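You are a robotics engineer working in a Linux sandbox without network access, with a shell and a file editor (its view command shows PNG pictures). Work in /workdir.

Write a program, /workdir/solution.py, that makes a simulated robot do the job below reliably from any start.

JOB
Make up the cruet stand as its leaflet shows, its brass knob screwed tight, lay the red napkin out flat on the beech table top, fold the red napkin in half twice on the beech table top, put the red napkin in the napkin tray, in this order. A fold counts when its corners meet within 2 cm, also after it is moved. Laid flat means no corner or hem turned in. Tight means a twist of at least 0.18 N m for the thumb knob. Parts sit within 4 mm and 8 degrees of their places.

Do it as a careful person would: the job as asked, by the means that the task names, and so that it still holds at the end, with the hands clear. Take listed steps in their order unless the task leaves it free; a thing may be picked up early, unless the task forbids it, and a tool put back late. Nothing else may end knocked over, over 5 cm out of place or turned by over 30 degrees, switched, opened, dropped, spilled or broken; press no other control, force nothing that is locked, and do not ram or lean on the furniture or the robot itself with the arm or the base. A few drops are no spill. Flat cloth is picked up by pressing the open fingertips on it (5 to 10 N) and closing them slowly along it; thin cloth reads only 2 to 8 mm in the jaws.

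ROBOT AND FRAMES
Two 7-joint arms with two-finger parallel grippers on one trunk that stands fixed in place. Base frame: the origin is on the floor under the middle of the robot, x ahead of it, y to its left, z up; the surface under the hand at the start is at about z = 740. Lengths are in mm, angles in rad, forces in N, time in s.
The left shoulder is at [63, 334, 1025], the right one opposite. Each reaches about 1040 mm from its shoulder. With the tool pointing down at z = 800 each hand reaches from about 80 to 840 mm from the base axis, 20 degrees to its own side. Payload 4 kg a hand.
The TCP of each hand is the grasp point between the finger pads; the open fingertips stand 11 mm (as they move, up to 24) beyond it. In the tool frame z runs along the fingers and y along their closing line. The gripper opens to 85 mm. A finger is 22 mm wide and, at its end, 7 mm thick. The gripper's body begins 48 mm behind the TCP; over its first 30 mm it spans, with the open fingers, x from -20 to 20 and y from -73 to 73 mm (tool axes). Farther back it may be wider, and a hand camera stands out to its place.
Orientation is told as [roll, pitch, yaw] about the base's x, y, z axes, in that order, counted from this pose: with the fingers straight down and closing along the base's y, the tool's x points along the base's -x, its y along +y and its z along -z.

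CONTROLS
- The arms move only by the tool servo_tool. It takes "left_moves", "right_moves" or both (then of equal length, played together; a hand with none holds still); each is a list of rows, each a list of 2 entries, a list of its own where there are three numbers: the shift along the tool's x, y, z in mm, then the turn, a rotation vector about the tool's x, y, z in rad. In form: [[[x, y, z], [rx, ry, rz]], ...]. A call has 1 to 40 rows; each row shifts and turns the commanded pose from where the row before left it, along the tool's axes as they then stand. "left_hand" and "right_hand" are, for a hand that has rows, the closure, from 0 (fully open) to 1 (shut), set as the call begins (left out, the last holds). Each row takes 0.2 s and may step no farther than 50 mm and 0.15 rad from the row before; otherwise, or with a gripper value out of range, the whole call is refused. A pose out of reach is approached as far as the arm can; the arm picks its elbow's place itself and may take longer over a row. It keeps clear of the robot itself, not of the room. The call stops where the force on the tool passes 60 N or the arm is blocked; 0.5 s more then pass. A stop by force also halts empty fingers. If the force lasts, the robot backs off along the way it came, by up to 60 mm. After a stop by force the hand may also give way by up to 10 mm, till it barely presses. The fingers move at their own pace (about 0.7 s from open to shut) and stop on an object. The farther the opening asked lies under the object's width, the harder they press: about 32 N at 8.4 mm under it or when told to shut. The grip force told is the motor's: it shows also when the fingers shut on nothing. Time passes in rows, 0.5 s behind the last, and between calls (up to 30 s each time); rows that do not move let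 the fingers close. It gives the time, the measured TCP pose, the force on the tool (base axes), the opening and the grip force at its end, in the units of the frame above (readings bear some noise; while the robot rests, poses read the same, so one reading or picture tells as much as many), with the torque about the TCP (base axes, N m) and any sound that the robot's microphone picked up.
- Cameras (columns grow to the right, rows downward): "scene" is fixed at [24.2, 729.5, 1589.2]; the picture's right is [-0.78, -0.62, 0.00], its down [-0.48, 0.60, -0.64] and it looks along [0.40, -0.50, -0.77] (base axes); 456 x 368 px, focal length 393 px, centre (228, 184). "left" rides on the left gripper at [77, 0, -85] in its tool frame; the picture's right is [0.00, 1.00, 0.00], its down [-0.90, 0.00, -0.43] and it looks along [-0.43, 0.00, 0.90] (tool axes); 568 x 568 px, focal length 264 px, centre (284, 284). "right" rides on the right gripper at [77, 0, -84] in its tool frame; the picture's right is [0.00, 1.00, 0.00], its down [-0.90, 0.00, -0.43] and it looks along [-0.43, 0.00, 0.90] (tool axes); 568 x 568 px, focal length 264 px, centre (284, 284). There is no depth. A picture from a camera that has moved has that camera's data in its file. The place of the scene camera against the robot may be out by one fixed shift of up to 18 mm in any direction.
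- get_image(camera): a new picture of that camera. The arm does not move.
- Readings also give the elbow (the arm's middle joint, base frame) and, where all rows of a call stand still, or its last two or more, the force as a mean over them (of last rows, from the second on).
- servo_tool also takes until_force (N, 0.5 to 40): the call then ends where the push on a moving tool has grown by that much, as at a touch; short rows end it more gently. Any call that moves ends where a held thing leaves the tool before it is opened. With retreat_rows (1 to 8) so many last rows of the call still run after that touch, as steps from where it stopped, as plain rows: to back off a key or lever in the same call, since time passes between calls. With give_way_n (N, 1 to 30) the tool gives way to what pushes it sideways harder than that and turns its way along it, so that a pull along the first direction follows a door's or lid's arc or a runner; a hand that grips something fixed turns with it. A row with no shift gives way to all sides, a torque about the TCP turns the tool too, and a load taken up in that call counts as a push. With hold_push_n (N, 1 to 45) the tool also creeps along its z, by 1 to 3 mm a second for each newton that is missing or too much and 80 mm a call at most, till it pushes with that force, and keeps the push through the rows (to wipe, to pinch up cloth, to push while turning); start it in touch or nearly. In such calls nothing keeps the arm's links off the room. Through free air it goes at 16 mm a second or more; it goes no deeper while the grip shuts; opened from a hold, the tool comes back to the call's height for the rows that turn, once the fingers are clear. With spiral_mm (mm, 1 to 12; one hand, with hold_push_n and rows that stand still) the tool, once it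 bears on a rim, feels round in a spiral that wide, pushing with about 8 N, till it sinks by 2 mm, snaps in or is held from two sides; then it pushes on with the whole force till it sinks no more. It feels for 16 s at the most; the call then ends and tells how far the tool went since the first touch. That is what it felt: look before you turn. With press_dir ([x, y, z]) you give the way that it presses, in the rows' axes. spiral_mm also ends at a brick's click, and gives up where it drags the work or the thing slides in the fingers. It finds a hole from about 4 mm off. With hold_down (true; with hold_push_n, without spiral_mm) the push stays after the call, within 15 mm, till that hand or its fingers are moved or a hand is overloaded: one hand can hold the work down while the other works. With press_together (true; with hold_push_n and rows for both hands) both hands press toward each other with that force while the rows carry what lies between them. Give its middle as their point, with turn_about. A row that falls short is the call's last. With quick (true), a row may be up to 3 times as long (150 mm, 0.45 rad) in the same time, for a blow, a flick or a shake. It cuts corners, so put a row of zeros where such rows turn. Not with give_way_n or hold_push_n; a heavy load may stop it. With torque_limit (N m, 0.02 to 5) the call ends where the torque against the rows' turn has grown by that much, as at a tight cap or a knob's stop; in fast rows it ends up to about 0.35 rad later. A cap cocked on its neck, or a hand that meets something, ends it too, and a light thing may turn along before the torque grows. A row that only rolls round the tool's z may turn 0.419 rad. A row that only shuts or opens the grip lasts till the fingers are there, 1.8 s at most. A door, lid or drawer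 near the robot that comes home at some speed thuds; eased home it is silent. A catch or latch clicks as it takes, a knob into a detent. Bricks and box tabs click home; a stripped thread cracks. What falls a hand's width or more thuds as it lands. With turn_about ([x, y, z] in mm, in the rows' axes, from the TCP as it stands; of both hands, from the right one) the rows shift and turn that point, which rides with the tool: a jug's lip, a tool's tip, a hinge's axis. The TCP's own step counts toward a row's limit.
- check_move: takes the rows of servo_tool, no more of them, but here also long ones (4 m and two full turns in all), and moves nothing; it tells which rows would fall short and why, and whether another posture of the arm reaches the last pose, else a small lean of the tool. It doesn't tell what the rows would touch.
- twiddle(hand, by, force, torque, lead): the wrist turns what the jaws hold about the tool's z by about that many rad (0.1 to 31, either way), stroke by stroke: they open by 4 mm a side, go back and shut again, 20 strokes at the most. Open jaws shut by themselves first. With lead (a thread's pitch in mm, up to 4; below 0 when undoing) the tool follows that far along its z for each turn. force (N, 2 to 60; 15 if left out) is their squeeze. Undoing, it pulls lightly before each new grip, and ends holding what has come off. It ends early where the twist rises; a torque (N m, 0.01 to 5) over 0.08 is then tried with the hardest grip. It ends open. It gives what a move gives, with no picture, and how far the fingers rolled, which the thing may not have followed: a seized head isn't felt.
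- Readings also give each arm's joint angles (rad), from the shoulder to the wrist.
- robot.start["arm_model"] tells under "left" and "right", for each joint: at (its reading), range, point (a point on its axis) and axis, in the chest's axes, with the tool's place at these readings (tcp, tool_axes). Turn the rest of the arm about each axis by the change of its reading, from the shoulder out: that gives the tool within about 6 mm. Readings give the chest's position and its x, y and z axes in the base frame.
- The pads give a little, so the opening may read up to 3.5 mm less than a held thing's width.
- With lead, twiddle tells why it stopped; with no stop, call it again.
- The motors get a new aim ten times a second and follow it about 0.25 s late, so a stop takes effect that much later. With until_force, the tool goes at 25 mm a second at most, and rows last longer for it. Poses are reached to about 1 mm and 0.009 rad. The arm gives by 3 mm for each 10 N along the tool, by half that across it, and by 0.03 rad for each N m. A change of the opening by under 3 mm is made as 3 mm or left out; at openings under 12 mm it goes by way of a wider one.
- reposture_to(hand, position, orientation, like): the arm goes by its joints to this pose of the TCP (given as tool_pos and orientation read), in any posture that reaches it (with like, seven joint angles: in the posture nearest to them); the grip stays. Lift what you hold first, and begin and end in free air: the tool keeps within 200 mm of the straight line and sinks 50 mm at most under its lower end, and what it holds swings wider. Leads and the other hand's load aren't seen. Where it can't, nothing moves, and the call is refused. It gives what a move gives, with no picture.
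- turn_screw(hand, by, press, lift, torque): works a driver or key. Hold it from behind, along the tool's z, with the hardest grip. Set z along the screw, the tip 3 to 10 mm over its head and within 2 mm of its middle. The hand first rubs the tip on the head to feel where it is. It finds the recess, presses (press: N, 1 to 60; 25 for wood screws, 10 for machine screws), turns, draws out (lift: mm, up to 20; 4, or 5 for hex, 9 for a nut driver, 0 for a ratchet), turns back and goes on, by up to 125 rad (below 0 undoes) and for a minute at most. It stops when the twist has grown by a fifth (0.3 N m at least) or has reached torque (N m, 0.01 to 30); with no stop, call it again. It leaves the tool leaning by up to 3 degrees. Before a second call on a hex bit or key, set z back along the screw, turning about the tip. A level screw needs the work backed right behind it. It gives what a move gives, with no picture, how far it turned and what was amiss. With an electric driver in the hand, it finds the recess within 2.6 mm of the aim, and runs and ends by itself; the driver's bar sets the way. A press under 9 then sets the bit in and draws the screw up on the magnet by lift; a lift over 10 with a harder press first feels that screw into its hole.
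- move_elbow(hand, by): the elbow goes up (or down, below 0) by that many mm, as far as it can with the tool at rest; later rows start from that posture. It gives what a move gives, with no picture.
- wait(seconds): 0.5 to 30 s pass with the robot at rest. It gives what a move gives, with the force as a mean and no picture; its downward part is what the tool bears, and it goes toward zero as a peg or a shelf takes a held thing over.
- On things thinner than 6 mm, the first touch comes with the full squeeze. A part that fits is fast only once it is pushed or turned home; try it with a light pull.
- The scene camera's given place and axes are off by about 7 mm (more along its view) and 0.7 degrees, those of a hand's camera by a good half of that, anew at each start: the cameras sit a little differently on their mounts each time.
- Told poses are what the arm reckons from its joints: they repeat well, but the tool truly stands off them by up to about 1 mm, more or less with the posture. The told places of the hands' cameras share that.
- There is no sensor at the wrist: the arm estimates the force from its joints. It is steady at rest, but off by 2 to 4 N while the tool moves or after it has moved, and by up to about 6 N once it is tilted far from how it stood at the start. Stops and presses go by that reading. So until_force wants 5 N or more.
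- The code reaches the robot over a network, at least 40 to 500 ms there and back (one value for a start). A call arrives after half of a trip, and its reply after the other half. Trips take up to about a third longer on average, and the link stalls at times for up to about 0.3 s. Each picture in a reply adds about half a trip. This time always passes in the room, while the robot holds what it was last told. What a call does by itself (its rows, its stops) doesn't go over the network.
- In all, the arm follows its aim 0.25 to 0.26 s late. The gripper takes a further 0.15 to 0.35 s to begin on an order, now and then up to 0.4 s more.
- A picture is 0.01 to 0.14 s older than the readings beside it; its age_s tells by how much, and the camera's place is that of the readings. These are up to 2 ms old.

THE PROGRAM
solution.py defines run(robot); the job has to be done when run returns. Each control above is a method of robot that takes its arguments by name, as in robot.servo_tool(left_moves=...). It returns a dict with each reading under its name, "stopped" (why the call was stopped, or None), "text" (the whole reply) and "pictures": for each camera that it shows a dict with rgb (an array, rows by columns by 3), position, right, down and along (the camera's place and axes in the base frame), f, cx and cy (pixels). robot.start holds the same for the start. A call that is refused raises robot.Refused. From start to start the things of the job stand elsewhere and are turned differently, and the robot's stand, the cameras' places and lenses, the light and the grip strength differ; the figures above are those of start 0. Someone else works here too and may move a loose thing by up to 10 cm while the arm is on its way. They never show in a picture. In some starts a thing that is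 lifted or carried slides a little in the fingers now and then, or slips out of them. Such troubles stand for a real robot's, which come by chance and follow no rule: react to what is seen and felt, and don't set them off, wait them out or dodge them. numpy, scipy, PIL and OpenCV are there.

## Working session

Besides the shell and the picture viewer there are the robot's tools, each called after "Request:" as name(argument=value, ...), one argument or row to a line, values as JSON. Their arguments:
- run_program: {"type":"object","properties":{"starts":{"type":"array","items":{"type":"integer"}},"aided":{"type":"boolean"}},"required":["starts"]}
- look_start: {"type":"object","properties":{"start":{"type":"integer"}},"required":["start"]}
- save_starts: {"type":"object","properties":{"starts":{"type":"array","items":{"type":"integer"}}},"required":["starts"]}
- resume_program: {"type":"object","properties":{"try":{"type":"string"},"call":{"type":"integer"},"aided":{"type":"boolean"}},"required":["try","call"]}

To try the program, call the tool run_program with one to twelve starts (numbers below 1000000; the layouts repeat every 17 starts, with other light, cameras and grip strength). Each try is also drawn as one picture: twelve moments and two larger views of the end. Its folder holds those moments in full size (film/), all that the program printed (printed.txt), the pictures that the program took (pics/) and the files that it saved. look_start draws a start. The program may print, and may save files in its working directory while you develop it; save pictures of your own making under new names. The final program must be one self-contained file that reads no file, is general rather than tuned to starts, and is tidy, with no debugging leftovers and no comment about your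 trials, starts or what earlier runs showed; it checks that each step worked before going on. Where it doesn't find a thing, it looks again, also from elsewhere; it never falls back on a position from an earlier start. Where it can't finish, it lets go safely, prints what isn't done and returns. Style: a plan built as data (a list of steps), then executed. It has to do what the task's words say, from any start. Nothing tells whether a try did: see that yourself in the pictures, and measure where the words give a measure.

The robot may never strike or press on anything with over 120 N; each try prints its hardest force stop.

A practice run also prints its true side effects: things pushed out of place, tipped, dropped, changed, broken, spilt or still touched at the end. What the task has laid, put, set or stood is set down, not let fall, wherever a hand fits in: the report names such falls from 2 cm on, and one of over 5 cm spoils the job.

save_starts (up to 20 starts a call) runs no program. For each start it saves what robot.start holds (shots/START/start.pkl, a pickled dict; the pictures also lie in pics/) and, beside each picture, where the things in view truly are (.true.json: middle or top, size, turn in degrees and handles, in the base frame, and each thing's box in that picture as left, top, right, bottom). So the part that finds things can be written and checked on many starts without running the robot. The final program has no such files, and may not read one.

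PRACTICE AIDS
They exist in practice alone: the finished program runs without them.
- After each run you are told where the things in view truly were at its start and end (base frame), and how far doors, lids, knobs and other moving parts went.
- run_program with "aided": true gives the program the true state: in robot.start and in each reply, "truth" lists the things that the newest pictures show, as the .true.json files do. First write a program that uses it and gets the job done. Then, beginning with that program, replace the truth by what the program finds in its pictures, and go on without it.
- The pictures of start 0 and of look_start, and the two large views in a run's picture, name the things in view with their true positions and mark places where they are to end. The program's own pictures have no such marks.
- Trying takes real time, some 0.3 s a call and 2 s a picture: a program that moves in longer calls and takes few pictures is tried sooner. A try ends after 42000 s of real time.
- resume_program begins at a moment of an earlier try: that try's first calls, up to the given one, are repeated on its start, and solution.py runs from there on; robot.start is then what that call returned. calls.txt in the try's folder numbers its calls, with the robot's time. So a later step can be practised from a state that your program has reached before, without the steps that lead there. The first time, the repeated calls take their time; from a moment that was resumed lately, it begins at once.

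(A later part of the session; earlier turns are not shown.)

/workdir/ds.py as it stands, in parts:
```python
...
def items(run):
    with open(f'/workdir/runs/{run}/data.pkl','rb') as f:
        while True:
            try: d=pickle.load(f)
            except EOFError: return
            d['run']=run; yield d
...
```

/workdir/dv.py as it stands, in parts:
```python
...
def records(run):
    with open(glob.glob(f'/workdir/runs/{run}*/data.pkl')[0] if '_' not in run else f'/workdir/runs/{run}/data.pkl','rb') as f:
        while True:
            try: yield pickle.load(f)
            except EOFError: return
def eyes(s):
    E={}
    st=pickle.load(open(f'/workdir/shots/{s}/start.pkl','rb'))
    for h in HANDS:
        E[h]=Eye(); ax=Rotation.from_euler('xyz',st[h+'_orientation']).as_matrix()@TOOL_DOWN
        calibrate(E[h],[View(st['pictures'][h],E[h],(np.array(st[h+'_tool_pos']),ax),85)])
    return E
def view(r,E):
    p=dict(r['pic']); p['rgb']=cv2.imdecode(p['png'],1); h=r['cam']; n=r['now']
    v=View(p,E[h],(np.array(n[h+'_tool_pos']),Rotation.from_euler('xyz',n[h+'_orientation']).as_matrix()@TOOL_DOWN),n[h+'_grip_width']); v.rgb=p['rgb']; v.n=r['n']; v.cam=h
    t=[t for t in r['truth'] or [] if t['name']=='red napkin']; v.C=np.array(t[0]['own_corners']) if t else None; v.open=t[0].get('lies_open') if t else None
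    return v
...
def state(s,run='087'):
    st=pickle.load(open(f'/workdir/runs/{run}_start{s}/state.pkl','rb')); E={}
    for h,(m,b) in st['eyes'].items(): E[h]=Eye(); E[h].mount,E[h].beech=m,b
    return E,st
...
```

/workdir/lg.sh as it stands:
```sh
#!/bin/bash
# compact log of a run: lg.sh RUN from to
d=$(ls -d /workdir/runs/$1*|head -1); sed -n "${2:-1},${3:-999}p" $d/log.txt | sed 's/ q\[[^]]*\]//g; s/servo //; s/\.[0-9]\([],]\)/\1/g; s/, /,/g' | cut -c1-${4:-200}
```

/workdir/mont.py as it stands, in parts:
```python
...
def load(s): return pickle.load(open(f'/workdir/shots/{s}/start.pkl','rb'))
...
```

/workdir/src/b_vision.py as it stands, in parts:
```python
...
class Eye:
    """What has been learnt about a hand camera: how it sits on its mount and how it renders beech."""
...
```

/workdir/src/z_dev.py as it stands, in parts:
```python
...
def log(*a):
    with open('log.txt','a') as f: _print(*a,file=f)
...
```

View /workdir/v/a.png

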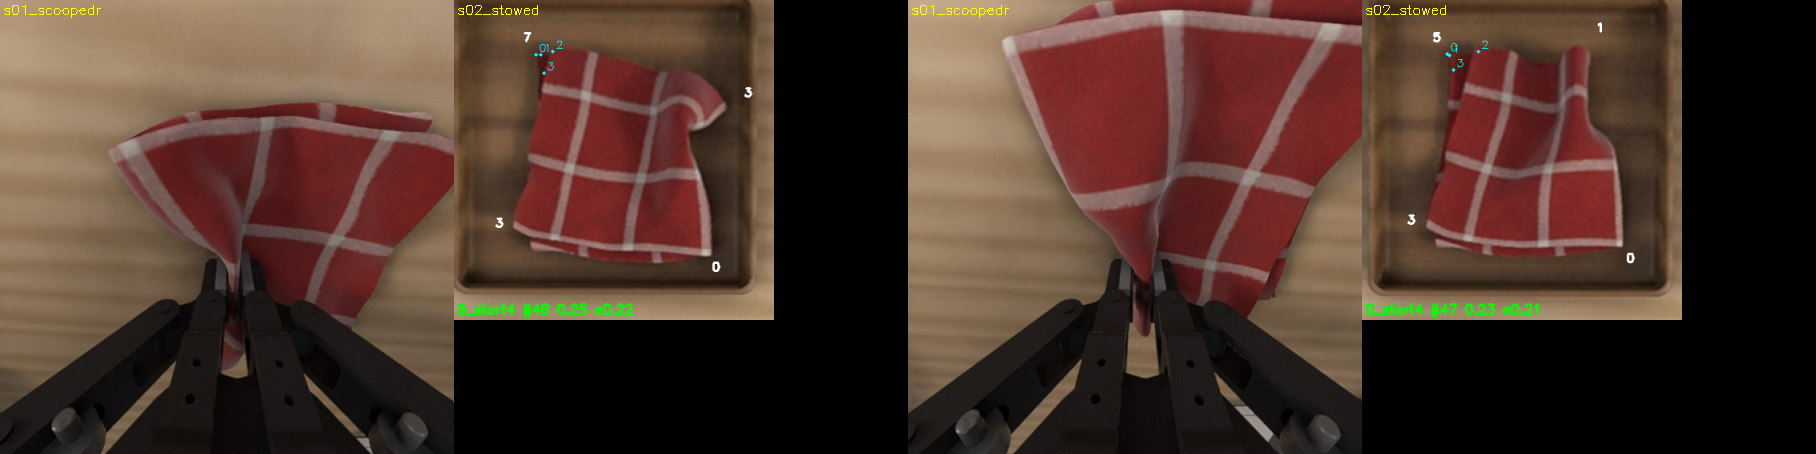

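```bash
cd /workdir
./lg.sh 108_start2 51 66 170; echo; ./lg.sh 108_start11 52 75 150; echo;  ./lg.sh 108_start15 1 46 150
```

```text
== STEP start the knob on the thread 48
#49 118.3 L40 [448,479,911] [0,-0,-0] F[2,-2,-1] w85.3 g0.1  [6s] 
#50 119.9 L5 [436,504,906] [-0,0,0] F[-1,-3,0] w85.3 g0.1  [1s] 
#51 120.8 L1 [435,503,903] [0,-0,0] F[2,-2,0] w85.3 g0.0  [1s] 
#52   pic left [[703,-42,759],[700,-229,756],[863,-250,757],[843,-71,757]] 0.32
#53 122.4 L4 [435,654,903] [0,-0,-0] F[1,-2,0] w85.3 g0.0  [1s] 
#54   pic left [[703,-42,759],[700,-229,756],[863,-250,757],[843,-71,757]] 0.32
#55 124.4 L2 [425,579,903] [0,-0,-0] F[-1,-1,0] w85.3 g0.2  [1s] 
#56   pic left [[703,-42,759],[700,-229,756],[863,-250,757],[843,-71,757]] 0.32
#57 126.0 L1 [426,580,913] [0,-0,-0] F[0,0,-1] w85.3 g0.0  [1s] 
#58 128.7 L1 [425,579,913] [0,-0,-0] F[1,-1,1] w44.4 g0.1  [2s] 
#59 135.3 L8 [425,579,765] [0,-0,-0] F[-1,-2,0] w44.4 g0.1  [4s] 
#60 136.2 L1 [424,579,765] [0,-0,-0] F[0,-3,2] w44.4 g0.1  [1s] 
#61   pic left [[703,-42,759],[700,-229,756],[863,-250,757],[843,-71,757]] 0.32
!! FAILED the thumb knob is no longer where it was
#62 137.7 L3 [424,579,765] [0,-0,-0] F[0,-3,2] w44.4 g0.0  [1s] 

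== STEP start the knob on the thread 49
#50 120.0 L4 [459,318,902] [-0,-0,0] F[0,0,0] w85.2 g0.1  [2s] 
#51   pic left [[686,-103,759],[625,-281,756],[775,-350,757],[810,-174,757]] 0.32
#52 129.1 L40 [459,451,901] [-0.01,-0,-0] F[1,1,0] w85.2 g0.1  [6s] 
#53 130.8 L5 [459,468,901] [-0.01,0,0] F[2,0,0] w85.2 g0.1  [1s] 
#54   pic left [[686,-103,759],[625,-281,756],[775,-350,757],[810,-174,757]] 0.32
#55 132.4 L2 [449,393,902] [-0,0,-0] F[1,1,-1] w85.2 g0.1  [1s] 
#56   pic left [[686,-103,759],[625,-281,756],[775,-350,757],[810,-174,757]] 0.32
#57 134.3 L1 [449,394,912] [-0.01,0,-0] F[1,0,-1] w85.2 g0.0  [1s] 
#58 135.9 L1 [449,393,912] [-0.01,0,-0.13] F[1,1,-2] w44.8 g0.1  [1s] 
#59 142.5 L8 [449,393,763] [-0.01,0,-0.13] F[2,-1,1] w44.8 g0.1  [5s] 
#60 143.5 L1 [449,393,766] [0,-0,-0.13] F[0,1,-2] w44.8 g0.0  [1s] 
#61   pic left [[686,-103,759],[625,-281,756],[775,-350,757],[810,-174,757]] 0.32
#62 145.2 L1 [450,393,766] [0,-0,-0.13] F[2,0,-1] w27.2 g19.9  [1s] 
#63 146.7 L3 [450,393,791] [0,-0,-0.13] F[1,1,-2] w27.2 g20.2  [2s] 
#64 148.7 L3 [450,392,919] [0,-0,-0.13] F[2,1,-2] w27.2 g19.9  [3s] 
#65 151.2 L5 [610,258,919] [0,0,-0.52] F[3,0,-1] w27.2 g19.8  [4s] 
#66   pic left [[686,-103,759],[625,-281,756],[775,-350,757],[810,-174,757]] 0.32
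#67 153.9 L1 [611,257,908] [0,0,-0.52] F[1,1,0] w27.2 g19.7  [3s] 
#68 154.9 L1 [612,258,907] [0,0,-0.52] F[1,1,0] w27.2 g20.2  [1s] 
#69 155.9 L1 [611,258,906] [0,0,-0.52] F[0,0,-1] w27.2 g19.5  [1s] 
#70 157.2 L1 [611,258,894] [0,0,-0.52] F[0,0,-2] w27.2 g19.6  [2s] 
!! FAILED the knob missed the rod
#71 158.5 L3 [611,258,894] [0,0,-0.52] F[0,0,-2] w27.2 g20.3  [2s] 

== STEP find the cruet stand and its parts 0
#1 8.7 R40 [414,-385,1071] [-0,-0,0.69] F[1,1,-1] w85.1 g0.0  [6s] 
#2 10.5 R5 [400,-419,1080] [0,-0,-0] F[0,0,-1] w85.1 g0.0  [1s] 
#3 12.4 L5 [419,470,1089] [-0,-0,0] F[0,-1,-1] w85.1 g0.1  [1s] 
#4   pic left [[630,-71,759],[669,-254,756],[833,-237,757],[773,-68,757]] 0.31
#5 15.4 L8 [419,109,1090] [0,0,0] F[-1,0,-1] w85.1 g0.1  [2s] 
#6   pic left [[630,-71,759],[669,-254,756],[833,-237,757],[773,-68,757]] 0.31
#7 17.7 L5 [609,109,1089] [-0,-0.19,-0] F[0,0,-1] w85.1 g0.0  [2s] 
#8   pic left [[630,-71,759],[669,-254,756],[833,-237,757],[773,-68,757]] 0.31
#9 26.9 L40 [609,429,1090] [0.13,-0.15,-0.71] F[0,-1,-1] w85.1 g0.0  [7s] 
#10 28.7 L5 [609,469,1090] [-0,-0,0] F[0,-1,1] w85.1 g0.1  [1s] 
#11   pic left [[630,-71,759],[669,-254,756],[833,-237,757],[773,-68,757]] 0.31
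#12 31.9 L6 [634,358,990] [-0.01,-0.08,-0] F[0,-1,-1] w85.1 g0.0  [2s] {'left hand out of reach,approached as far as the arm can': 'row 4 (row 4: join
!! FAILED the left hand cannot reach [650. 290. 930.]
#13 33.3 L3 [634,358,990] [-0.01,-0.08,-0] F[0,-1,-1] w85.1 g0.1  [1s] 
#14 34.3 L1 [634,358,990] [-0.01,-0.08,-0] F[0,-1,-1] w85.1 g0.1  [1s] 
#15 35.3 L1 [634,358,990] [-0.01,-0.08,-0] F[0,-1,-1] w85.1 g0.0  [1s] 
#16 36.4 L1 [634,361,989] [-0.01,0,-0.01] F[1,-1,-1] w85.1 g0.1  [1s] 
== STEP find the cruet stand and its parts 16
#17 37.4 R1 [400,-420,1080] [-0,-0,0] F[0,0,0] w85.1 g0.0  [1s] 
#18 39.7 L7 [387,501,1091] [0,-0,-0] F[-1,-1,0] w85.1 g0.0  [2s] 
#19   pic left [[630,-71,759],[669,-254,756],[833,-237,757],[773,-68,757]] 0.31
#20 48.9 L40 [385,181,1089] [0,-0,0.69] F[0,0,0] w85.1 g0.0  [6s] 
#21 50.7 L5 [385,140,1089] [0,-0,-0] F[0,-1,0] w85.1 g0.1  [1s] 
#22   pic left [[630,-71,759],[669,-254,756],[833,-237,757],[773,-68,757]] 0.31
#23 53.0 L5 [575,139,1088] [0,-0.19,-0.01] F[0,1,-1] w85.1 g0.0  [1s] 
#24   pic left [[630,-71,759],[669,-254,756],[833,-237,757],[773,-68,757]] 0.31
#25 62.2 L40 [576,460,1090] [0.13,-0.15,-0.71] F[1,-1,-1] w85.1 g0.0  [7s] 
#26 64.0 L5 [577,501,1089] [-0,-0,0] F[0,0,-1] w85.1 g0.1  [1s] 
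#27   pic left [[630,-71,759],[669,-254,756],[833,-237,757],[773,-68,757]] 0.31
#28 67.5 L7 [626,358,981] [0,-0.07,-0.01] F[0,-2,0] w85.1 g0.2  [2s] {'left hand out of reach,approached as far as the arm can': 'row 5 (row 5: joint 
!! FAILED the left hand cannot reach [650. 290. 930.]
#29 68.9 L3 [626,359,982] [-0,-0.07,-0.01] F[0,-1,0] w85.1 g0.0  [1s] 
#30 69.9 L1 [626,359,982] [-0,-0.07,-0.01] F[0,-1,0] w85.1 g0.0  [1s] 
#31 71.0 L1 [626,359,982] [-0,-0.07,-0.01] F[0,-1,0] w85.1 g0.0  [1s] 
#32 72.1 L1 [626,360,981] [-0.01,-0,-0.01] F[0,0,0] w85.1 g0.1  [1s] 
== STEP find the cruet stand and its parts 32
#33 73.1 R1 [400,-420,1080] [-0,-0,0] F[-1,0,0] w85.1 g0.1  [1s] 
#34 75.3 L6 [423,426,1089] [-0,0,0] F[-1,0,-2] w85.1 g0.1  [2s] 
#35   pic left [[630,-71,759],[669,-254,756],[833,-237,757],[773,-68,757]] 0.31
#36 84.5 L40 [423,106,1090] [0,0,0.69] F[-1,0,-1] w85.1 g0.1  [6s] 
#37 86.4 L5 [422,66,1090] [-0,0,-0] F[2,-1,-1] w85.1 g0.2  [1s] 
#38   pic left [[630,-71,759],[669,-254,756],[833,-237,757],[773,-68,757]] 0.31
#39 88.2 L5 [530,66,1091] [-0,-0.11,-0] F[0,-1,-2] w85.1 g0.0  [1s] {'left hand out of reach,approached as far as the arm can': 'row 3 (row 3: joint 1
!! FAILED the left hand cannot reach [ 614.   65. 1090.]
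#40 89.6 L3 [530,66,1091] [-0.01,-0.11,-0] F[0,-1,-2] w85.1 g0.1  [1s] 
```

```bash
cd /workdir; cat src/c_things.py | sed -n 1,260p; cat dv.py
```

```text
# ---------------------------------------------------------------- the stand and its parts

STAND_HALF, STAND_TOP, ROD_TOP = 68.0, TABLE + 26, TABLE + 126
WELL_RING, WELL_RADIUS, WELL_FLOOR = 55.0, 19.0, TABLE + 12
BOARD_TOP = TABLE + 12
FIXED = 1e-4


class Stand:
    """The cruet stand: its middle, the heading of its first well, and which tint each well has."""

    def __init__(self, middle, angle, tints=()):
        self.middle, self.angle, self.tints = at(middle, STAND_TOP), angle, tuple(tints)

    def well(self, index):
        return self.middle + WELL_RING * heading(self.angle + index * np.pi / 2)

    def seat(self, tint):
        return at(self.well(self.tints.index(tint)), WELL_FLOOR)

    def outside_by(self, points):
        """How far points lie beyond the stand's square outline."""
        local = (points - self.middle) @ turn(UP * (self.angle - np.pi / 4))
        return np.abs(local[..., :2]).max(-1) - STAND_HALF

    def edges(self, view, mount=None, seen_as=None):
        """The rims of the wells, and those sides of the top that stand out against the table."""
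        rims = np.vstack([self.well(index) + WELL_RADIUS * ring(28) for index in range(4)])
        contours = [view.contour(rims, np.cross(UP, np.tile(ring(28), (4, 1))), mount)]
        for side in (np.arange(4) + 0.5) * np.pi / 2:
            rough = seen_as or self
            if (view.told[0] - rough.middle) @ heading(rough.angle + side) < STAND_HALF - 10:
                outward, along = heading(self.angle + side), heading(self.angle + side + np.pi / 2)
                points = self.middle + STAND_HALF * outward + np.outer(np.linspace(-60, 60, 14), along)
                contours.append(view.contour(points, along, mount, coloured=True))
        return contours

    def cloud(self):
        top = mesh(*[np.linspace(-STAND_HALF, STAND_HALF, 18)] * 2, 0).reshape(-1, 3)
        rod = np.outer(np.arange(0, ROD_TOP - STAND_TOP + 1, 5), UP)
        return self.middle + np.vstack([top @ turn(UP * (self.angle - np.pi / 4)).T, rod])


def fit_stand(views, stand, reaches=(5, 3, 2)):
    """The stand's pose from its edges, and how many of their points agree."""
    pose, fitting = fit_edges(lambda x: [edge for view in views for edge in Stand(x, x[2]).edges(view, None, stand)],
                              [*stand.middle[:2], stand.angle], np.array([20, 20, 0.3]), reaches)
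    return Stand(pose, pose[2], stand.tints), fitting


def find_stand(views, last=None):
    """Search the pictures for the grey square with four wells; `last` tells which well is which."""
    xs, ys = np.arange(250, 1000, 2.5), np.arange(-300, 800, 2.5)
    plane = mesh(xs, ys, STAND_TOP)
    grey = np.maximum(mean_tint(views, "grey", plane), 0)
    ground = np.maximum(np.maximum(mean_tint(views, "beech", plane), mean_tint(views, "blue", plane)), 0)
    sign = (grey - ground).astype(np.float32)
    patch, tries = mesh(*[np.arange(-120, 121, 2.5)] * 2, STAND_TOP), []
    for angle in np.radians(np.arange(0, 90, 3)):
        model = Stand([0, 0], angle)
        beyond = model.outside_by(patch)
        to_well = np.min([np.linalg.norm(patch - model.well(index), axis=2) for index in range(4)], 0)
        face, border = (beyond < 0) & (to_well > WELL_RADIUS), (beyond > 0) & (beyond < 16)
        inside = cv2.filter2D(sign, -1, face / face.sum(), borderType=cv2.BORDER_CONSTANT)
        around = cv2.filter2D(-sign, -1, border / border.sum(), borderType=cv2.BORDER_CONSTANT)
        score = np.sqrt(np.maximum(inside, 0) * np.maximum(around, 0))
        i, j = np.unravel_index(score.argmax(), score.shape)
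        tries.append((score[i, j], (xs[i], ys[j]), angle))
    score, middle, angle = max(tries)
    if score < 0.2:
        raise Failed("the cruet stand was not found")
    guesses = [Stand(middle, angle)]
    if last is not None:
        guesses = [Stand(middle, last.angle + wrap(4 * (angle - last.angle)) / 4, last.tints)]
        guesses += [last] if apart(last.middle, middle) < 25 else []
    stand, fitting = max((fit_stand(views, guess) for guess in guesses), key=lambda fit: fit[1])
    if fitting < 35:
        raise Failed("the cruet stand does not show clearly")
    return stand


def read_wells(views, stand):
    """Tell from the wells' floors which bottle belongs where."""
    floors = [at(stand.well(index), WELL_FLOOR) + np.vstack([4 * ring(6), 9 * ring(12)]) for index in range(4)]
    shows = {tint: [mean_tint(views, tint, floor).mean() for floor in floors] for tint in BOTTLES.values()}
    order = max(itertools.permutations(shows), key=lambda tints: sum(shows[t][i] for i, t in enumerate(tints)))
    if sum(shows[tint][index] > 0 for index, tint in enumerate(order)) < 3:
        raise Failed("the colours of the wells cannot be made out")
    return Stand(stand.middle, stand.angle, order)


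def refine_mount(eye, stand, open_views, stand_views):
    """Fit the camera's mount to its fingertips and to the stand seen from several sides at once."""
    fingers = finger_contour(open_views)

    def contours(x):
        return [fingers(x[3:])] + [edge for view in stand_views for edge in Stand(x, x[2]).edges(view, x[3:], stand)]

    best, _ = fit_edges(contours, np.r_[stand.middle[:2], stand.angle, eye.mount], np.r_[20, 20, 0.3, MOUNT_SPREAD],
                        (4, 3, 2))
    eye.mount = best[3:]
    return Stand(best, best[2], stand.tints)


class Shape:
    """A turned part, from a profile of (height, radius, tint of the surface that follows)."""

    def __init__(self, name, profile, grip_height):
        self.name, self.grip_height = name, grip_height
        self.profile = np.array([corner[:2] for corner in profile], float)
        self.height, self.radius = self.profile.max(0)
        self.profile[:, 0] -= self.height / 2
        self.tints, self.tint = [corner[2] for corner in profile], profile[2][2]
        self.skins = {fine: self.skin(self.radius / (6 if fine else 3)) for fine in (False, True)}

    def skin(self, spacing):
        """Points all over the surface: their places about the middle, normals, areas and tints."""
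        patches = []
        for first, second, tint in zip(self.profile, self.profile[1:], self.tints):
            length, (rise, flare) = np.linalg.norm(second - first), unit(second - first)
            count = int(np.ceil(length / spacing))
            for index in range(count):
                height, radius = first + (second - first) * (index + 0.5) / count
                around = ring(max(4, int(2 * np.pi * radius / spacing))) @ turn(UP * 2.4 * index)
                area = 2 * np.pi * radius * length / count / len(around)
                patches += [(radius * way + height * UP, rise * way - flare * UP, area, tint) for way in around]
        return [np.array(column) for column in zip(*patches)]

    def outline(self, eye):
        """Points on the edges that show from a place in the part's own axes, and the edges' directions there."""
        slopes = [unit(step) for step in np.diff(self.profile, axis=0)]
        around, points, tangents = ring(40), [], []
        for index, (height, radius) in enumerate(self.profile[1:-1]):
            rim = radius * around + height * UP
            rays = (eye - rim) / np.linalg.norm(eye - rim, axis=1, keepdims=True)
            facing = [((rise * around - flare * UP) * rays).sum(1) for rise, flare in slopes[index:index + 2]]
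            shows = (np.maximum(*facing) > 0.15) & (radius > 4)
            shows &= (np.minimum(*facing) < -0.05) | (self.tints[index] != self.tints[index + 1])
            points += list(rim[shows])
            tangents += list(np.cross(UP, around[shows]))
        for first, second, (rise, flare) in zip(self.profile, self.profile[1:], slopes):
            if rise > 0.5 and first[1] > 4:
                cosine = (first[1] + flare * (eye[2] - first[0]) / rise) / max(np.hypot(*eye[:2]), 1e-6)
                for side in (-1, 1) if abs(cosine) < 1 else ():
                    way = heading(bearing(eye) + side * np.arccos(cosine))
                    for height, radius in np.linspace(first, second, int((second - first)[0] / 4) + 2)[1:-1]:
                        points.append(radius * way + height * UP)
                        tangents.append(flare * way + rise * UP)
        return np.array(points), np.array(tangents)

    def half_height(self, tilt):
        """Height of the middle over the ground that the part rests on."""
        tilt = np.asarray(tilt)[..., None]
        return (self.profile[:, 1] * np.abs(np.sin(tilt)) - self.profile[:, 0] * np.cos(tilt)).max(-1)

    def agreement(self, views, middles, swings, fine=False, alone=True):
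        """How well the pictures show the part in each pose: its tints inside its outline and, if alone, not around."""
        places, normals, areas, tints = self.skins[fine]
        axes = turn(swings).transpose(0, 2, 1)
        points, normals = middles[:, None] + places @ axes, normals @ axes
        total, seen = np.zeros(len(middles)), np.zeros(len(middles))
        for view in views:
            rays = view.camera()[0] - points
            facing = (rays * normals).sum(2) / np.linalg.norm(rays, axis=2)
            pixels, weight = view.project(points), np.maximum(facing, 0) * areas
            shown = np.zeros_like(facing)
            for tint in set(tints) - {"mirror"}:
                shown[:, tints == tint] = pick(view.tint(tint), pixels[:, tints == tint])
            rim = np.maximum(0.35 - np.abs(facing), 0) * areas * (tints == self.tint) * alone
            spill = np.maximum(view.tint_at(self.tint, points + 0.4 * self.radius * normals), 0)
            total += (shown * weight).sum(1) / weight.sum(1) - 0.6 * (spill * rim).sum(1) / (rim.sum(1) + 1e-6)
            seen += (pick(view.clear(), pixels) * weight).sum(1) / weight.sum(1)
        return total / np.maximum(seen, 0.8)


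def bottle(name, tint, spout):
    body = [(0, 0, tint), (0, 15.5, tint), (2.6, 17.8, tint), (52, 17.8, tint), (62.2, 13.5, "mirror"),
            (71, 13.5, "steel"), (76.4, 9, "steel")]
    top = [(76.4, 2.5, "steel"), (88, 2, "steel"), (88, 0, "")] if spout else [(76.4, 0, "")]
    return Shape(name, body + top, grip_height=48)


POST = Shape("handle post", [(0, 0, "hole"), (0, 4.4, "brown"), (0, 9.8, "brown"), (88, 9.8, "brown"),
                             (88, 4.4, "hole"), (88, 0, "")], grip_height=62)
KNOB = Shape("thumb knob", [(0, 0, "hole"), (0, 4.2, "yellow"), (0, 12.2, "yellow"), (1, 13.2, "yellow"),
                            (18, 13.2, "yellow"), (21.2, 10.9, "yellow"), (21.2, 0, "")], grip_height=11)
BOTTLES = {shape: shape.tint for shape in (
    bottle("rice vinegar cruet", "green", True), bottle("sesame oil cruet", "yellow", True),
    bottle("pepper shaker", "black", False), bottle("salt shaker", "white", False))}
SHAPES = (*BOTTLES, POST, KNOB)


class Part:
    """A part where it was seen: its middle and the swing that takes the vertical into its axis."""

    def __init__(self, shape, middle, swing=(0, 0, 0), score=1.0):
        self.shape, self.score = shape, score
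        self.middle, self.swing = np.array(middle, float), np.array(swing, float)
        self.axis = turn(self.swing) @ UP
        self.tilt = float(np.arccos(np.clip(self.axis[2], -1, 1)))
        self.toppled, self.inverted = self.tilt > 1.1, self.tilt > 2.3
        self.foot = self.middle - self.axis * shape.height / 2

    def moved(self, shift, axes):
        """The same part, turned about the origin and then shifted."""
        return Part(self.shape, shift + axes @ self.middle, rotvec_of(axes @ turn(self.swing)), self.score)

    def shows_in(self, views, alone=False):
        return float(self.shape.agreement(views, self.middle[None], self.swing[None], True, alone)[0])

    def cloud(self):
        return self.middle + self.shape.skins[False][0] @ turn(self.swing).T


def climb(score, start, steps, rounds):
    """Pattern search for the best parameters; score takes many rows of them at once."""
    best, steps = np.array(start, float), np.array(steps, float)
    single = np.vstack([np.eye(len(best)), -np.eye(len(best))])
    pairs = [a + b for a, b in itertools.combinations(single, 2) if np.any(a + b)]
    ways = np.vstack([np.zeros(len(best)), single, *pairs])
    for _ in range(rounds):
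        for _ in range(6):
            scores = score(best + ways * steps)
            best = best + ways[scores.argmax()] * steps
            if scores.argmax() == 0:
                break
        steps /= 2
    return best, float(scores.max())


def resting(shape, poses, ground, tilt):
    """Middles and swings for rows of (x, y, heading), on level ground with the axis at this tilt."""
    middles = np.c_[poses[:, :2], np.full(len(poses), ground + shape.half_height(tilt))]
    angles = poses[:, -1] if 0 < tilt < np.pi else np.zeros(len(poses))
    return middles, tilt * np.c_[-np.sin(angles), np.cos(angles), 0 * angles]


def fit_resting(views, shape, near, ground, tilt, reach=16.0, fine=False):
    """The best pose of a part that stands or lies on level ground near a place."""
    lying = 0 < tilt < np.pi
    offsets = np.linspace(-reach, reach, 5)
    poses = np.array(list(itertools.product(near[0] + offsets, near[1] + offsets,
                                            np.arange(12) * np.pi / 6 if lying else [0])))
    start = poses[shape.agreement(views, *resting(shape, poses, ground, tilt)).argmax()]
    count = 3 if lying else 2
    best, score = climb(lambda rows: shape.agreement(views, *resting(shape, rows, ground, tilt), fine),
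                        start[:count], [reach / 4, reach / 4, 0.25][:count], 5 if fine else 3)
    middles, swings = resting(shape, best[None], ground, tilt)
    return Part(shape, middles[0], swings[0], score)


def fit_outline(views, part, frame, spread, reaches=(6, 3, 2)):
    """Lay a part's outline on the pictures' edges; `spread` is how far it may shift along and tip about `frame`."""
    axes, outlines = turn(part.swing), []
    for view in views:
        points, tangents = part.shape.outline((view.camera()[0] - part.middle) @ axes)
        shown = view.sees(part.middle + points @ axes.T) > 0.9
        outlines.append((view, points[shown] @ axes.T, tangents[shown] @ axes.T))
"""offline: exec the sources, load the hand views of a run"""
import glob,pickle,cv2,numpy as np,re
exec(''.join(open(f).read() for f in sorted(glob.glob('/workdir/src/[a-y]_*.py'))))
def records(run):
    with open(glob.glob(f'/workdir/runs/{run}*/data.pkl')[0] if '_' not in run else f'/workdir/runs/{run}/data.pkl','rb') as f:
        while True:
            try: yield pickle.load(f)
            except EOFError: return
def eyes(s):
    E={}
    st=pickle.load(open(f'/workdir/shots/{s}/start.pkl','rb'))
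    for h in HANDS:
        E[h]=Eye(); ax=Rotation.from_euler('xyz',st[h+'_orientation']).as_matrix()@TOOL_DOWN
        calibrate(E[h],[View(st['pictures'][h],E[h],(np.array(st[h+'_tool_pos']),ax),85)])
    return E
def view(r,E):
    p=dict(r['pic']); p['rgb']=cv2.imdecode(p['png'],1); h=r['cam']; n=r['now']
    v=View(p,E[h],(np.array(n[h+'_tool_pos']),Rotation.from_euler('xyz',n[h+'_orientation']).as_matrix()@TOOL_DOWN),n[h+'_grip_width']); v.rgb=p['rgb']; v.n=r['n']; v.cam=h
    t=[t for t in r['truth'] or [] if t['name']=='red napkin']; v.C=np.array(t[0]['own_corners']) if t else None; v.open=t[0].get('lies_open') if t else None
    return v
def views(run,s=0):
    E=eyes(s); return [view(r,E) for r in records(run) if r['cam']!='scene']
def top(v,pts):
    px=v.project(pts).astype(np.float32); return cv2.remap(v.rgb,px[...,0],px[...,1],cv2.INTER_LINEAR)
def up(im): return np.ascontiguousarray(im[::-1,::-1])
def state(s,run='087'):
    st=pickle.load(open(f'/workdir/runs/{run}_start{s}/state.pkl','rb')); E={}
    for h,(m,b) in st['eyes'].items(): E[h]=Eye(); E[h].mount,E[h].beech=m,b
    return E,st
def rsurvey(s):
    E,st=state(s); return [view(r,E) for r in records(f'087_start{s}') if r['tag']=='rsurvey'],st
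```

```bash
cd /workdir; sed -n 260,378p src/c_things.py; grep -h "out of reach" runs/108_start15/log.txt | sed 's/.*approached//' | cut -c1-170; sed -n '3,12p' runs/108_start15/log.txt | grep -o "^#[0-9]*\|q\[[^]]*\]" | tr '\n' ' '
cat > /tmp/a.py <<'E'
exec(open('/workdir/dv.py').read())
def st(run):
    s=pickle.load(open(f'/workdir/runs/{run}/state.pkl','rb')) if glob.glob(f'/workdir/runs/{run}/state.pkl') else None
    if not s: return eyes(int(run.split('start')[1]))
    E={}
    for h,(m,b) in s['eyes'].items(): E[h]=Eye(); E[h].mount,E[h].beech=m,b
    return E
ims=[]
for run,ns in (('108_start2',(61,)),('108_start11',(61,66)),('108_start1',None),('108_start7',None)):
    E=st(run); L=open(f'/workdir/runs/{run}/log.txt').read().split('\n')
    if ns is None:
        i=[k for k,l in enumerate(L) if 'missed the rod' in l][0]; ns=[int(l.split()[0][1:]) for l in L[:i] if ' pic ' in l][-2:]
    for r in records(run):
        if r['n'] in ns:
            v=view(r,E); t=[t for t in r['truth'] if t['name']=='thumb knob']; print(run,r['n'],t and t[0]['centre'],r['now']['left_tool_pos'],r['now']['left_grip_width'])
            ims.append(cv2.resize(v.rgb[190:400,180:390,::-1],(300,300),interpolation=cv2.INTER_CUBIC))
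        if r['n']>max(ns): break
cv2.imwrite('/workdir/v/a.png',np.hstack(ims))
E
python3 /tmp/a.py
```

```text
        outlines.append((view, points[shown] @ axes.T, tangents[shown] @ axes.T))

    def contours(change):
        middle, tip = part.middle + frame @ change[:3], turn(frame[:, :2] @ change[3:])
        return [view.contour(middle + points @ tip.T, tangents @ tip.T, coloured=True)
                for view, points, tangents in outlines]

    change, fitting = fit_edges(contours, np.zeros(5), np.array(spread, float), reaches)
    share = fitting / max(sum(len(points) for _, points, _ in outlines), 20)
    swing = rotvec_of(turn(frame[:, :2] @ change[3:]) @ axes)
    return Part(part.shape, part.middle + frame @ change[:3], swing, share)


def find_part(views, shape, allowed, grounds, tilts=(0.0, np.pi / 2)):
    """Search the pictures for a part that stands or lies on one of these ground levels; None if it isn't there."""
    fits = []
    for tilt in tilts:
        for ground in grounds:
            spacing = shape.radius * (0.7 if tilt else 0.45)
            plane = mesh(np.arange(200, 1000, spacing), np.arange(-450, 900, spacing), ground + shape.half_height(tilt))
            shown = [view.tint_at(shape.tint, plane) for view in views]
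            likely = ndimage.maximum_filter(np.max(shown, 0) > 0.3, 3) & allowed(plane)
            order = np.argsort(-ndimage.maximum_filter(np.sum(shown, 0), 3)[likely])[:500 if tilt else 4000]
            poses = np.array([(x, y, angle) for x, y, _ in plane[likely][order]
                              for angle in np.arange(10 if tilt else 1) * np.pi / 5]).reshape(-1, 3)
            scores = np.concatenate([[]] + [shape.agreement(views, *resting(shape, poses[n:n + 300], ground, tilt))
                                            for n in range(0, len(poses), 300)])
            for _ in range(3 if len(poses) else 0):
                place = poses[scores.argmax(), :2]
                scores[np.linalg.norm(poses[:, :2] - place, axis=1) < 30] = -9
                part = fit_resting(views, shape, place, ground, tilt, reach=spacing)
                fits += [part] if allowed(part.middle) else []
        if any(part.score > 0.5 for part in fits):
            break
    return max((part for part in fits if part.score > 0.25), key=lambda part: part.score, default=None)


def bore_darkness(views, part):
    """How much darker the middle of a part's foot looks than the face around it."""
    def light(view, radius):
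        return pick(view.light, view.project(part.foot + radius * ring(12) @ turn(part.swing).T))

    return np.median([np.percentile(light(view, 8.5), 20) - light(view, 1.5).mean() for view in views])


def study_part(views, rough):
    """From close views: whether a part stands, stands on its head or lies, and just where."""
    shape, ground = rough.shape, rough.middle[2] - rough.shape.half_height(rough.tilt)
    standing, lying, inverted = (fit_resting(views, shape, rough.middle, ground, tilt, shape.radius / 2, fine=True)
                                 for tilt in (0.0, np.pi / 2, np.pi))
    if shape is KNOB and bore_darkness(views, inverted) > 0.5:
        return inverted
    if shape in BOTTLES and inverted.score > max(standing.score, lying.score):
        return inverted
    afloat = fit_outline(views, standing, np.eye(3), [4, 4, 6, FIXED, FIXED])
    grounded = abs(afloat.middle[2] - standing.middle[2]) < 2.6
    if shape is KNOB and (not grounded or afloat.score < 0.7):
        middles, swings = resting(shape, np.c_[np.tile(afloat.middle[:2], (8, 1)), np.arange(8) * np.pi / 4], ground, 0.55)
        guesses = [standing, lying, *(Part(shape, middle, swing) for middle, swing in zip(middles, swings))]
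        return max((fit_outline(views, guess, np.eye(3), [4, 4, 3, 0.1, 0.1], (4, 2)) for guess in guesses),
                   key=lambda part: part.score)
    if shape is not KNOB and lying.score > standing.score:
        return fit_outline(views, lying, np.eye(3), [4, 4, 4, FIXED, FIXED])
    return fit_outline(views, standing, np.eye(3), [4, 4, FIXED, FIXED, FIXED]) if grounded else afloat


def fit_board(views, post):
    """Points on the top of the peg board, which lies some way round the post on its peg."""
    corners = np.array([[-87.5, -27.5, 0], [27.5, -27.5, 0], [27.5, 27.5, 0], [-87.5, 27.5, 0]])
    sides = list(zip(corners, np.roll(corners, -1, 0)))
    outline = np.vstack([np.linspace(a, b, 16)[1:-1] for a, b in sides])
    outward = np.repeat([np.cross(unit(b - a), UP) for a, b in sides], 14, 0)

    def contrast(angle):
        inner, outer = ((outline + step * outward) @ turn(UP * angle).T + at(post.middle, BOARD_TOP) for step in (-3, 2))
        return sum(np.clip(np.abs(pick(view.light, view.project(inner)) - pick(view.light, view.project(outer))), 0, 0.15)
                   @ view.sees(inner) for view in views)

    angle = max(np.radians(np.arange(0, 360, 1.5)), key=contrast)
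    top = mesh(np.linspace(-87.5, 27.5, 24), np.linspace(-27.5, 27.5, 12), 0).reshape(-1, 3)
    peg = np.outer([6, 12, 18], UP)
    return np.vstack([top, peg]) @ turn(UP * angle).T + at(post.middle, BOARD_TOP)


# ---------------------------------------------------------------- the table

class Table:
    """The beech top: its front and left edges, where it is bare, and where the leaflet stands on it."""

    CELL = 5.0
    XS, YS = np.arange(150, 1150, CELL), np.arange(-750, 900, CELL)

    def __init__(self, views, stand):
        self.plane = mesh(self.XS, self.YS, TABLE)
        beech = np.max([view.tint_at("beech", self.plane) for view in views], 0) > 0.2
        labels, _ = ndimage.label(ndimage.binary_opening(beech, iterations=2))
        self.bare = labels == np.bincount(labels.ravel())[1:].argmax() + 1
        self.front = self.XS[np.argmax(self.bare.sum(1) > 60)]
        self.left = self.YS[::-1][np.argmax(self.bare.sum(0)[::-1] > 30)]
        x, y = self.plane[..., 0], self.plane[..., 1]
        back = ~self.bare & (x > self.front + 380) & (y < self.left - 10) & (y > self.left - 560)
        back &= stand.outside_by(self.plane) > 8
        labels, count = ndimage.label(ndimage.binary_opening(back, np.ones((13, 13))))
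        sheet = labels == np.bincount(labels.ravel())[1:].argmax() + 1
        self.leaflet_foot = x[sheet].min()
        across = y[sheet & (x < self.leaflet_foot + 60)]
        self.leaflet_span = across.min(), across.max()

    def leaflet_cloud(self):
        face = mesh(np.arange(0, 100, 3.0), np.arange(self.leaflet_span[0] - 5, self.leaflet_span[1] + 15, 10), 0)
        face[..., 2] = 2.7 * face[..., 0]
        return face.reshape(-1, 3) + [self.leaflet_foot, 0, TABLE]

    def may_bear(self, points):
        """Where a loose part can rest: on the beech top or the table beside it, off the leaflet and the basket."""
        x, y = points[..., 0], points[..., 1]
        behind = (x > self.leaflet_foot + 10) & (y > self.leaflet_span[0])
        behind |= (x > self.front + 240) & (y < self.left - 550)
        return (x > self.front - 3) & (x < self.front + 600) & (y < self.left + 200) & (y > self.left - 680) & ~behind
 as far as the arm can': 'row 4 (row 4: joint 3, 7 at its end (1 is at the shoulder); short by 11.0 mm and 0.017 rad)'}
 as far as the arm can': 'row 5 (row 5: joint 3, 7 at its end (1 is at the shoulder); short by 11.0 mm and 0.017 rad)'}
 as far as the arm can': 'row 3 (row 3: joint 1 at its end (1 is at the shoulder); short by 8.0 mm and 0.017 rad)'}
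 as far as the arm can': 'row 1 (row 1: joint 1 at its end (1 is at the shoulder); short by 1.0 mm and 0.105 rad)'}
#2 q[1.7, -0.1, 1.4, -2.8] #3 q[1.5, 0.8, 1.9, 2.6] #4 #5 q[1.4, 0.7, 1.7, 2.0] #6 #7 q[1.0, 1.0, 1.7, 2.3] #8 #9 q[1.2, 0.3, 1.4, -2.4] #10 q[1.1, 0.2, 1.4, -3.0] #11 108_start2 61 [425.0, 579.0, 751.0] [424.8, 579.4, 765.7] 44.4
108_start11 61 [450.0, 394.0, 751.0] [449.8, 393.9, 766.0] 44.8
108_start11 66 [611.0, 258.0, 903.0] [610.6, 258.7, 919.4] 27.2
108_start1 62 [589.0, 456.0, 751.0] [589.3, 455.8, 766.3] 44.4
108_start1 67 [660.0, 189.0, 904.0] [660.5, 188.4, 919.9] 27.6
108_start7 65 [642.0, 244.0, 751.0] [642.1, 243.4, 765.6] 44.8
108_start7 70 [690.0, 426.0, 904.0] [689.9, 426.5, 919.5] 27.2
```

View /workdir/v/a.png

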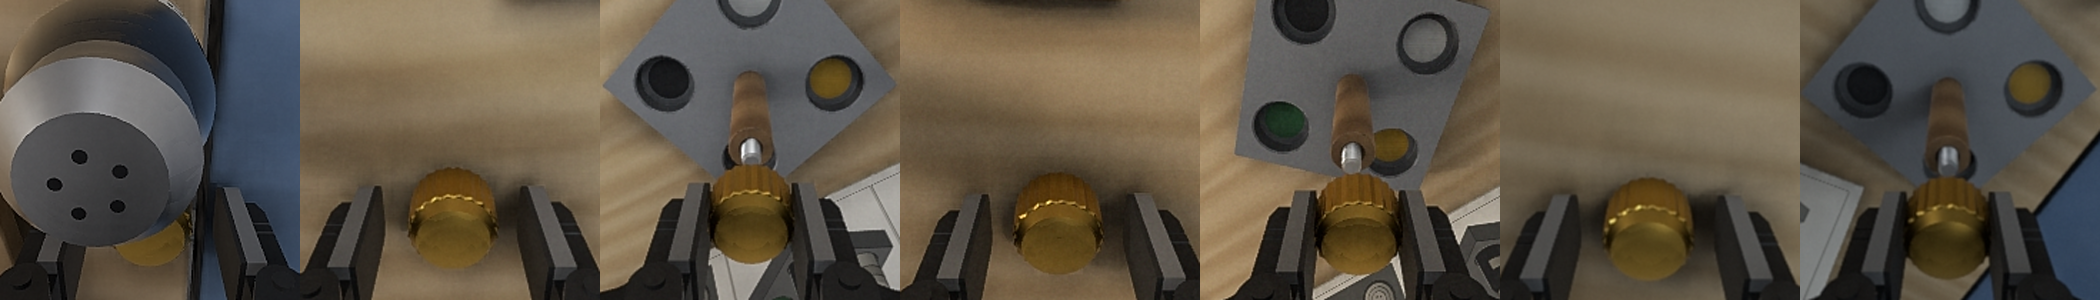

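```bash
cd /workdir; cat > /tmp/a.py <<'E'
exec(open('/workdir/dv.py').read())
run='108_start11'; E=eyes(11); R=[r for r in records(run) if r['cam']=='left' and 208<r['n']<237]
for t in R[-1]['truth']: print(t['name'],t.get('centre'),t.get('size'),t.get('yaw_deg',t.get('turn')))
ims=[view(r,E).rgb[60:400,110:450,::-1] for r in R[-3:]]
cv2.imwrite('/workdir/v/a.png',np.hstack(ims))
E
python3 /tmp/a.py; grep -n "def clearance" -B28 -A22 src/b_vision.py; for s in 0 1 6 7 13 14 8; do echo "== $s"; grep -n "^!!" runs/108_start$s/log.txt | cut -c1-90 | tail -n 6; done
```

```text
cruet stand [611.0, 259.0, 803.0] [136.0, 136.0, 126.0] None
handle post [611.0, 259.0, 810.0] [20.0, 20.0, 88.0] None
salt shaker [397.0, 312.0, 778.0] [36.0, 36.0, 76.0] None
pepper shaker [563.0, 85.0, 778.0] [36.0, 36.0, 76.0] None
sesame oil cruet [297.0, 356.0, 758.0] [36.0, 36.0, 88.0] None
rice vinegar cruet [659.0, 229.0, 796.0] [36.0, 36.0, 88.0] None
thumb knob [611.0, 259.0, 865.0] [28.0, 28.0, 22.0] None
red napkin [721.0, -228.0, 770.0] None None
beech table top None [970.0, 680.0] None
napkin tray None [222.0, 222.0] None
peg board [328.0, 446.0, 755.0] [55.0, 115.0, 30.0] None
napkin tray [408.0, -320.0, 754.0] [236.0, 236.0, 28.0] None
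splash collar [373.0, -615.0, 753.0] [146.0, 146.0, 26.0] None
30-
31-def pick(image, pixels, outside=0.0):
32-    """Values of an image at (column, row) positions."""
33-    return ndimage.map_coordinates(image, [pixels[..., 1], pixels[..., 0]], order=1, cval=outside)
34-
35-
36-def mesh(xs, ys, z):
37-    return np.stack(np.broadcast_arrays(np.asarray(xs, float)[:, None], np.asarray(ys, float)[None], float(z)), -1)
38-
39-
40-def ring(count):
41-    angles = np.arange(count) * 2 * np.pi / count
42-    return np.stack([np.cos(angles), np.sin(angles), 0 * angles], 1)
43-
44-
45-def hand_boxes(opening):
46-    """The gripper as boxes (lowest corner, highest corner) in the tool frame."""
47-    gap, tip = opening / 2, tip_reach(opening)
48-    finger = [((-11, gap, tip - 8), (11, gap + 7.5, tip)), ((-11, gap, tip - 30), (11, gap + 12, tip - 8)),
49-              ((-14, gap, tip - 48), (14, gap + 22, tip - 30))]
50-    mirrored = [((low[0], -high[1], low[2]), (high[0], -low[1], high[2])) for low, high in finger]
51-    wide = 62 + 0.13 * opening
52-    rest = [((-20, -wide + 14, -48), (20, -gap, tip - 48)), ((-20, gap, -48), (20, wide - 14, tip - 48)),
53-            ((-20, -wide, -78), (20, wide, -48)), ((-44, -wide, -110), (44, wide, -78)),
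54-            ((-48, -48, -300), (48, 48, -110)), ((40, -26, -125), (100, 26, -70))]
55-    return np.array(finger + mirrored + rest, float)
56-
57-
58:def clearance(position, axes, opening, cloud):
59-    """The least distance between the gripper in this pose and a cloud of points."""
60-    boxes, local = hand_boxes(opening), (cloud - position) @ axes
61-    gaps = np.maximum(np.maximum(boxes[:, :1] - local, local - boxes[:, 1:]), 0)
62-    return float(np.linalg.norm(gaps, axis=2).min())
63-
64-
65-def droop(axes, opening):
66-    """How far the gripper's lowest corner hangs under the TCP."""
67-    return float(-(hand_boxes(opening) * axes[2]).min(1).sum(1).min())
68-
69-
70-class Eye:
71-    """What has been learnt about a hand camera: how it sits on its mount and how it renders beech."""
72-
73-    def __init__(self):
74-        self.mount = np.zeros(6)
75-        self.beech = None
76-
77-
78-class View:
79-    """One picture from a hand camera."""
80-
== 0
74:!! FAILED stopped in row 3 (left hand): the held thing left the tool; the commanded pos
115:!! FAILED stopped in row 1 (left hand): the held thing left the tool; the commanded po
211:!! FAILED the rice vinegar cruet is not between the fingers
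830:!! FAILED the napkin would not lie flat
864:!! FAILED the napkin is not in the left hand
937:!! TIME CAP
== 1
76:!! FAILED the knob missed the rod
128:!! FAILED stopped in row 3 (left hand): the held thing left the tool; the commanded po
522:!! FAILED the napkin is not in the left hand
546:!! FAILED stopped in row 1 (left hand): the arm was blocked (hand on the other arm); t
566:!! FAILED stopped in row 1 (left hand): the arm was blocked (hand on the other arm); t
== 6
303:!! FAILED the right hand cannot reach [ 711. -140.  839.]
529:!! FAILED the napkin is not in the right hand
== 7
76:!! FAILED the knob missed the rod
119:!! FAILED the thumb knob is no longer where it was
575:!! FAILED the napkin is not in the left hand
837:!! TIME CAP
== 13
336:!! FAILED the napkin is not in the right hand
368:!! FAILED the napkin is not in the right hand
484:!! FAILED the right hand cannot reach [558. 221. 770.]
== 14
308:!! FAILED the right hand cannot reach [ 710. -181.  839.]
340:!! FAILED the napkin is not in the left hand
== 8
328:!! FAILED the right hand cannot reach [445. 245. 774.]
342:!! FAILED the left hand cannot reach [452.  25. 834.]
485:!! FAILED the left hand cannot reach [463. -31. 834.]
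```

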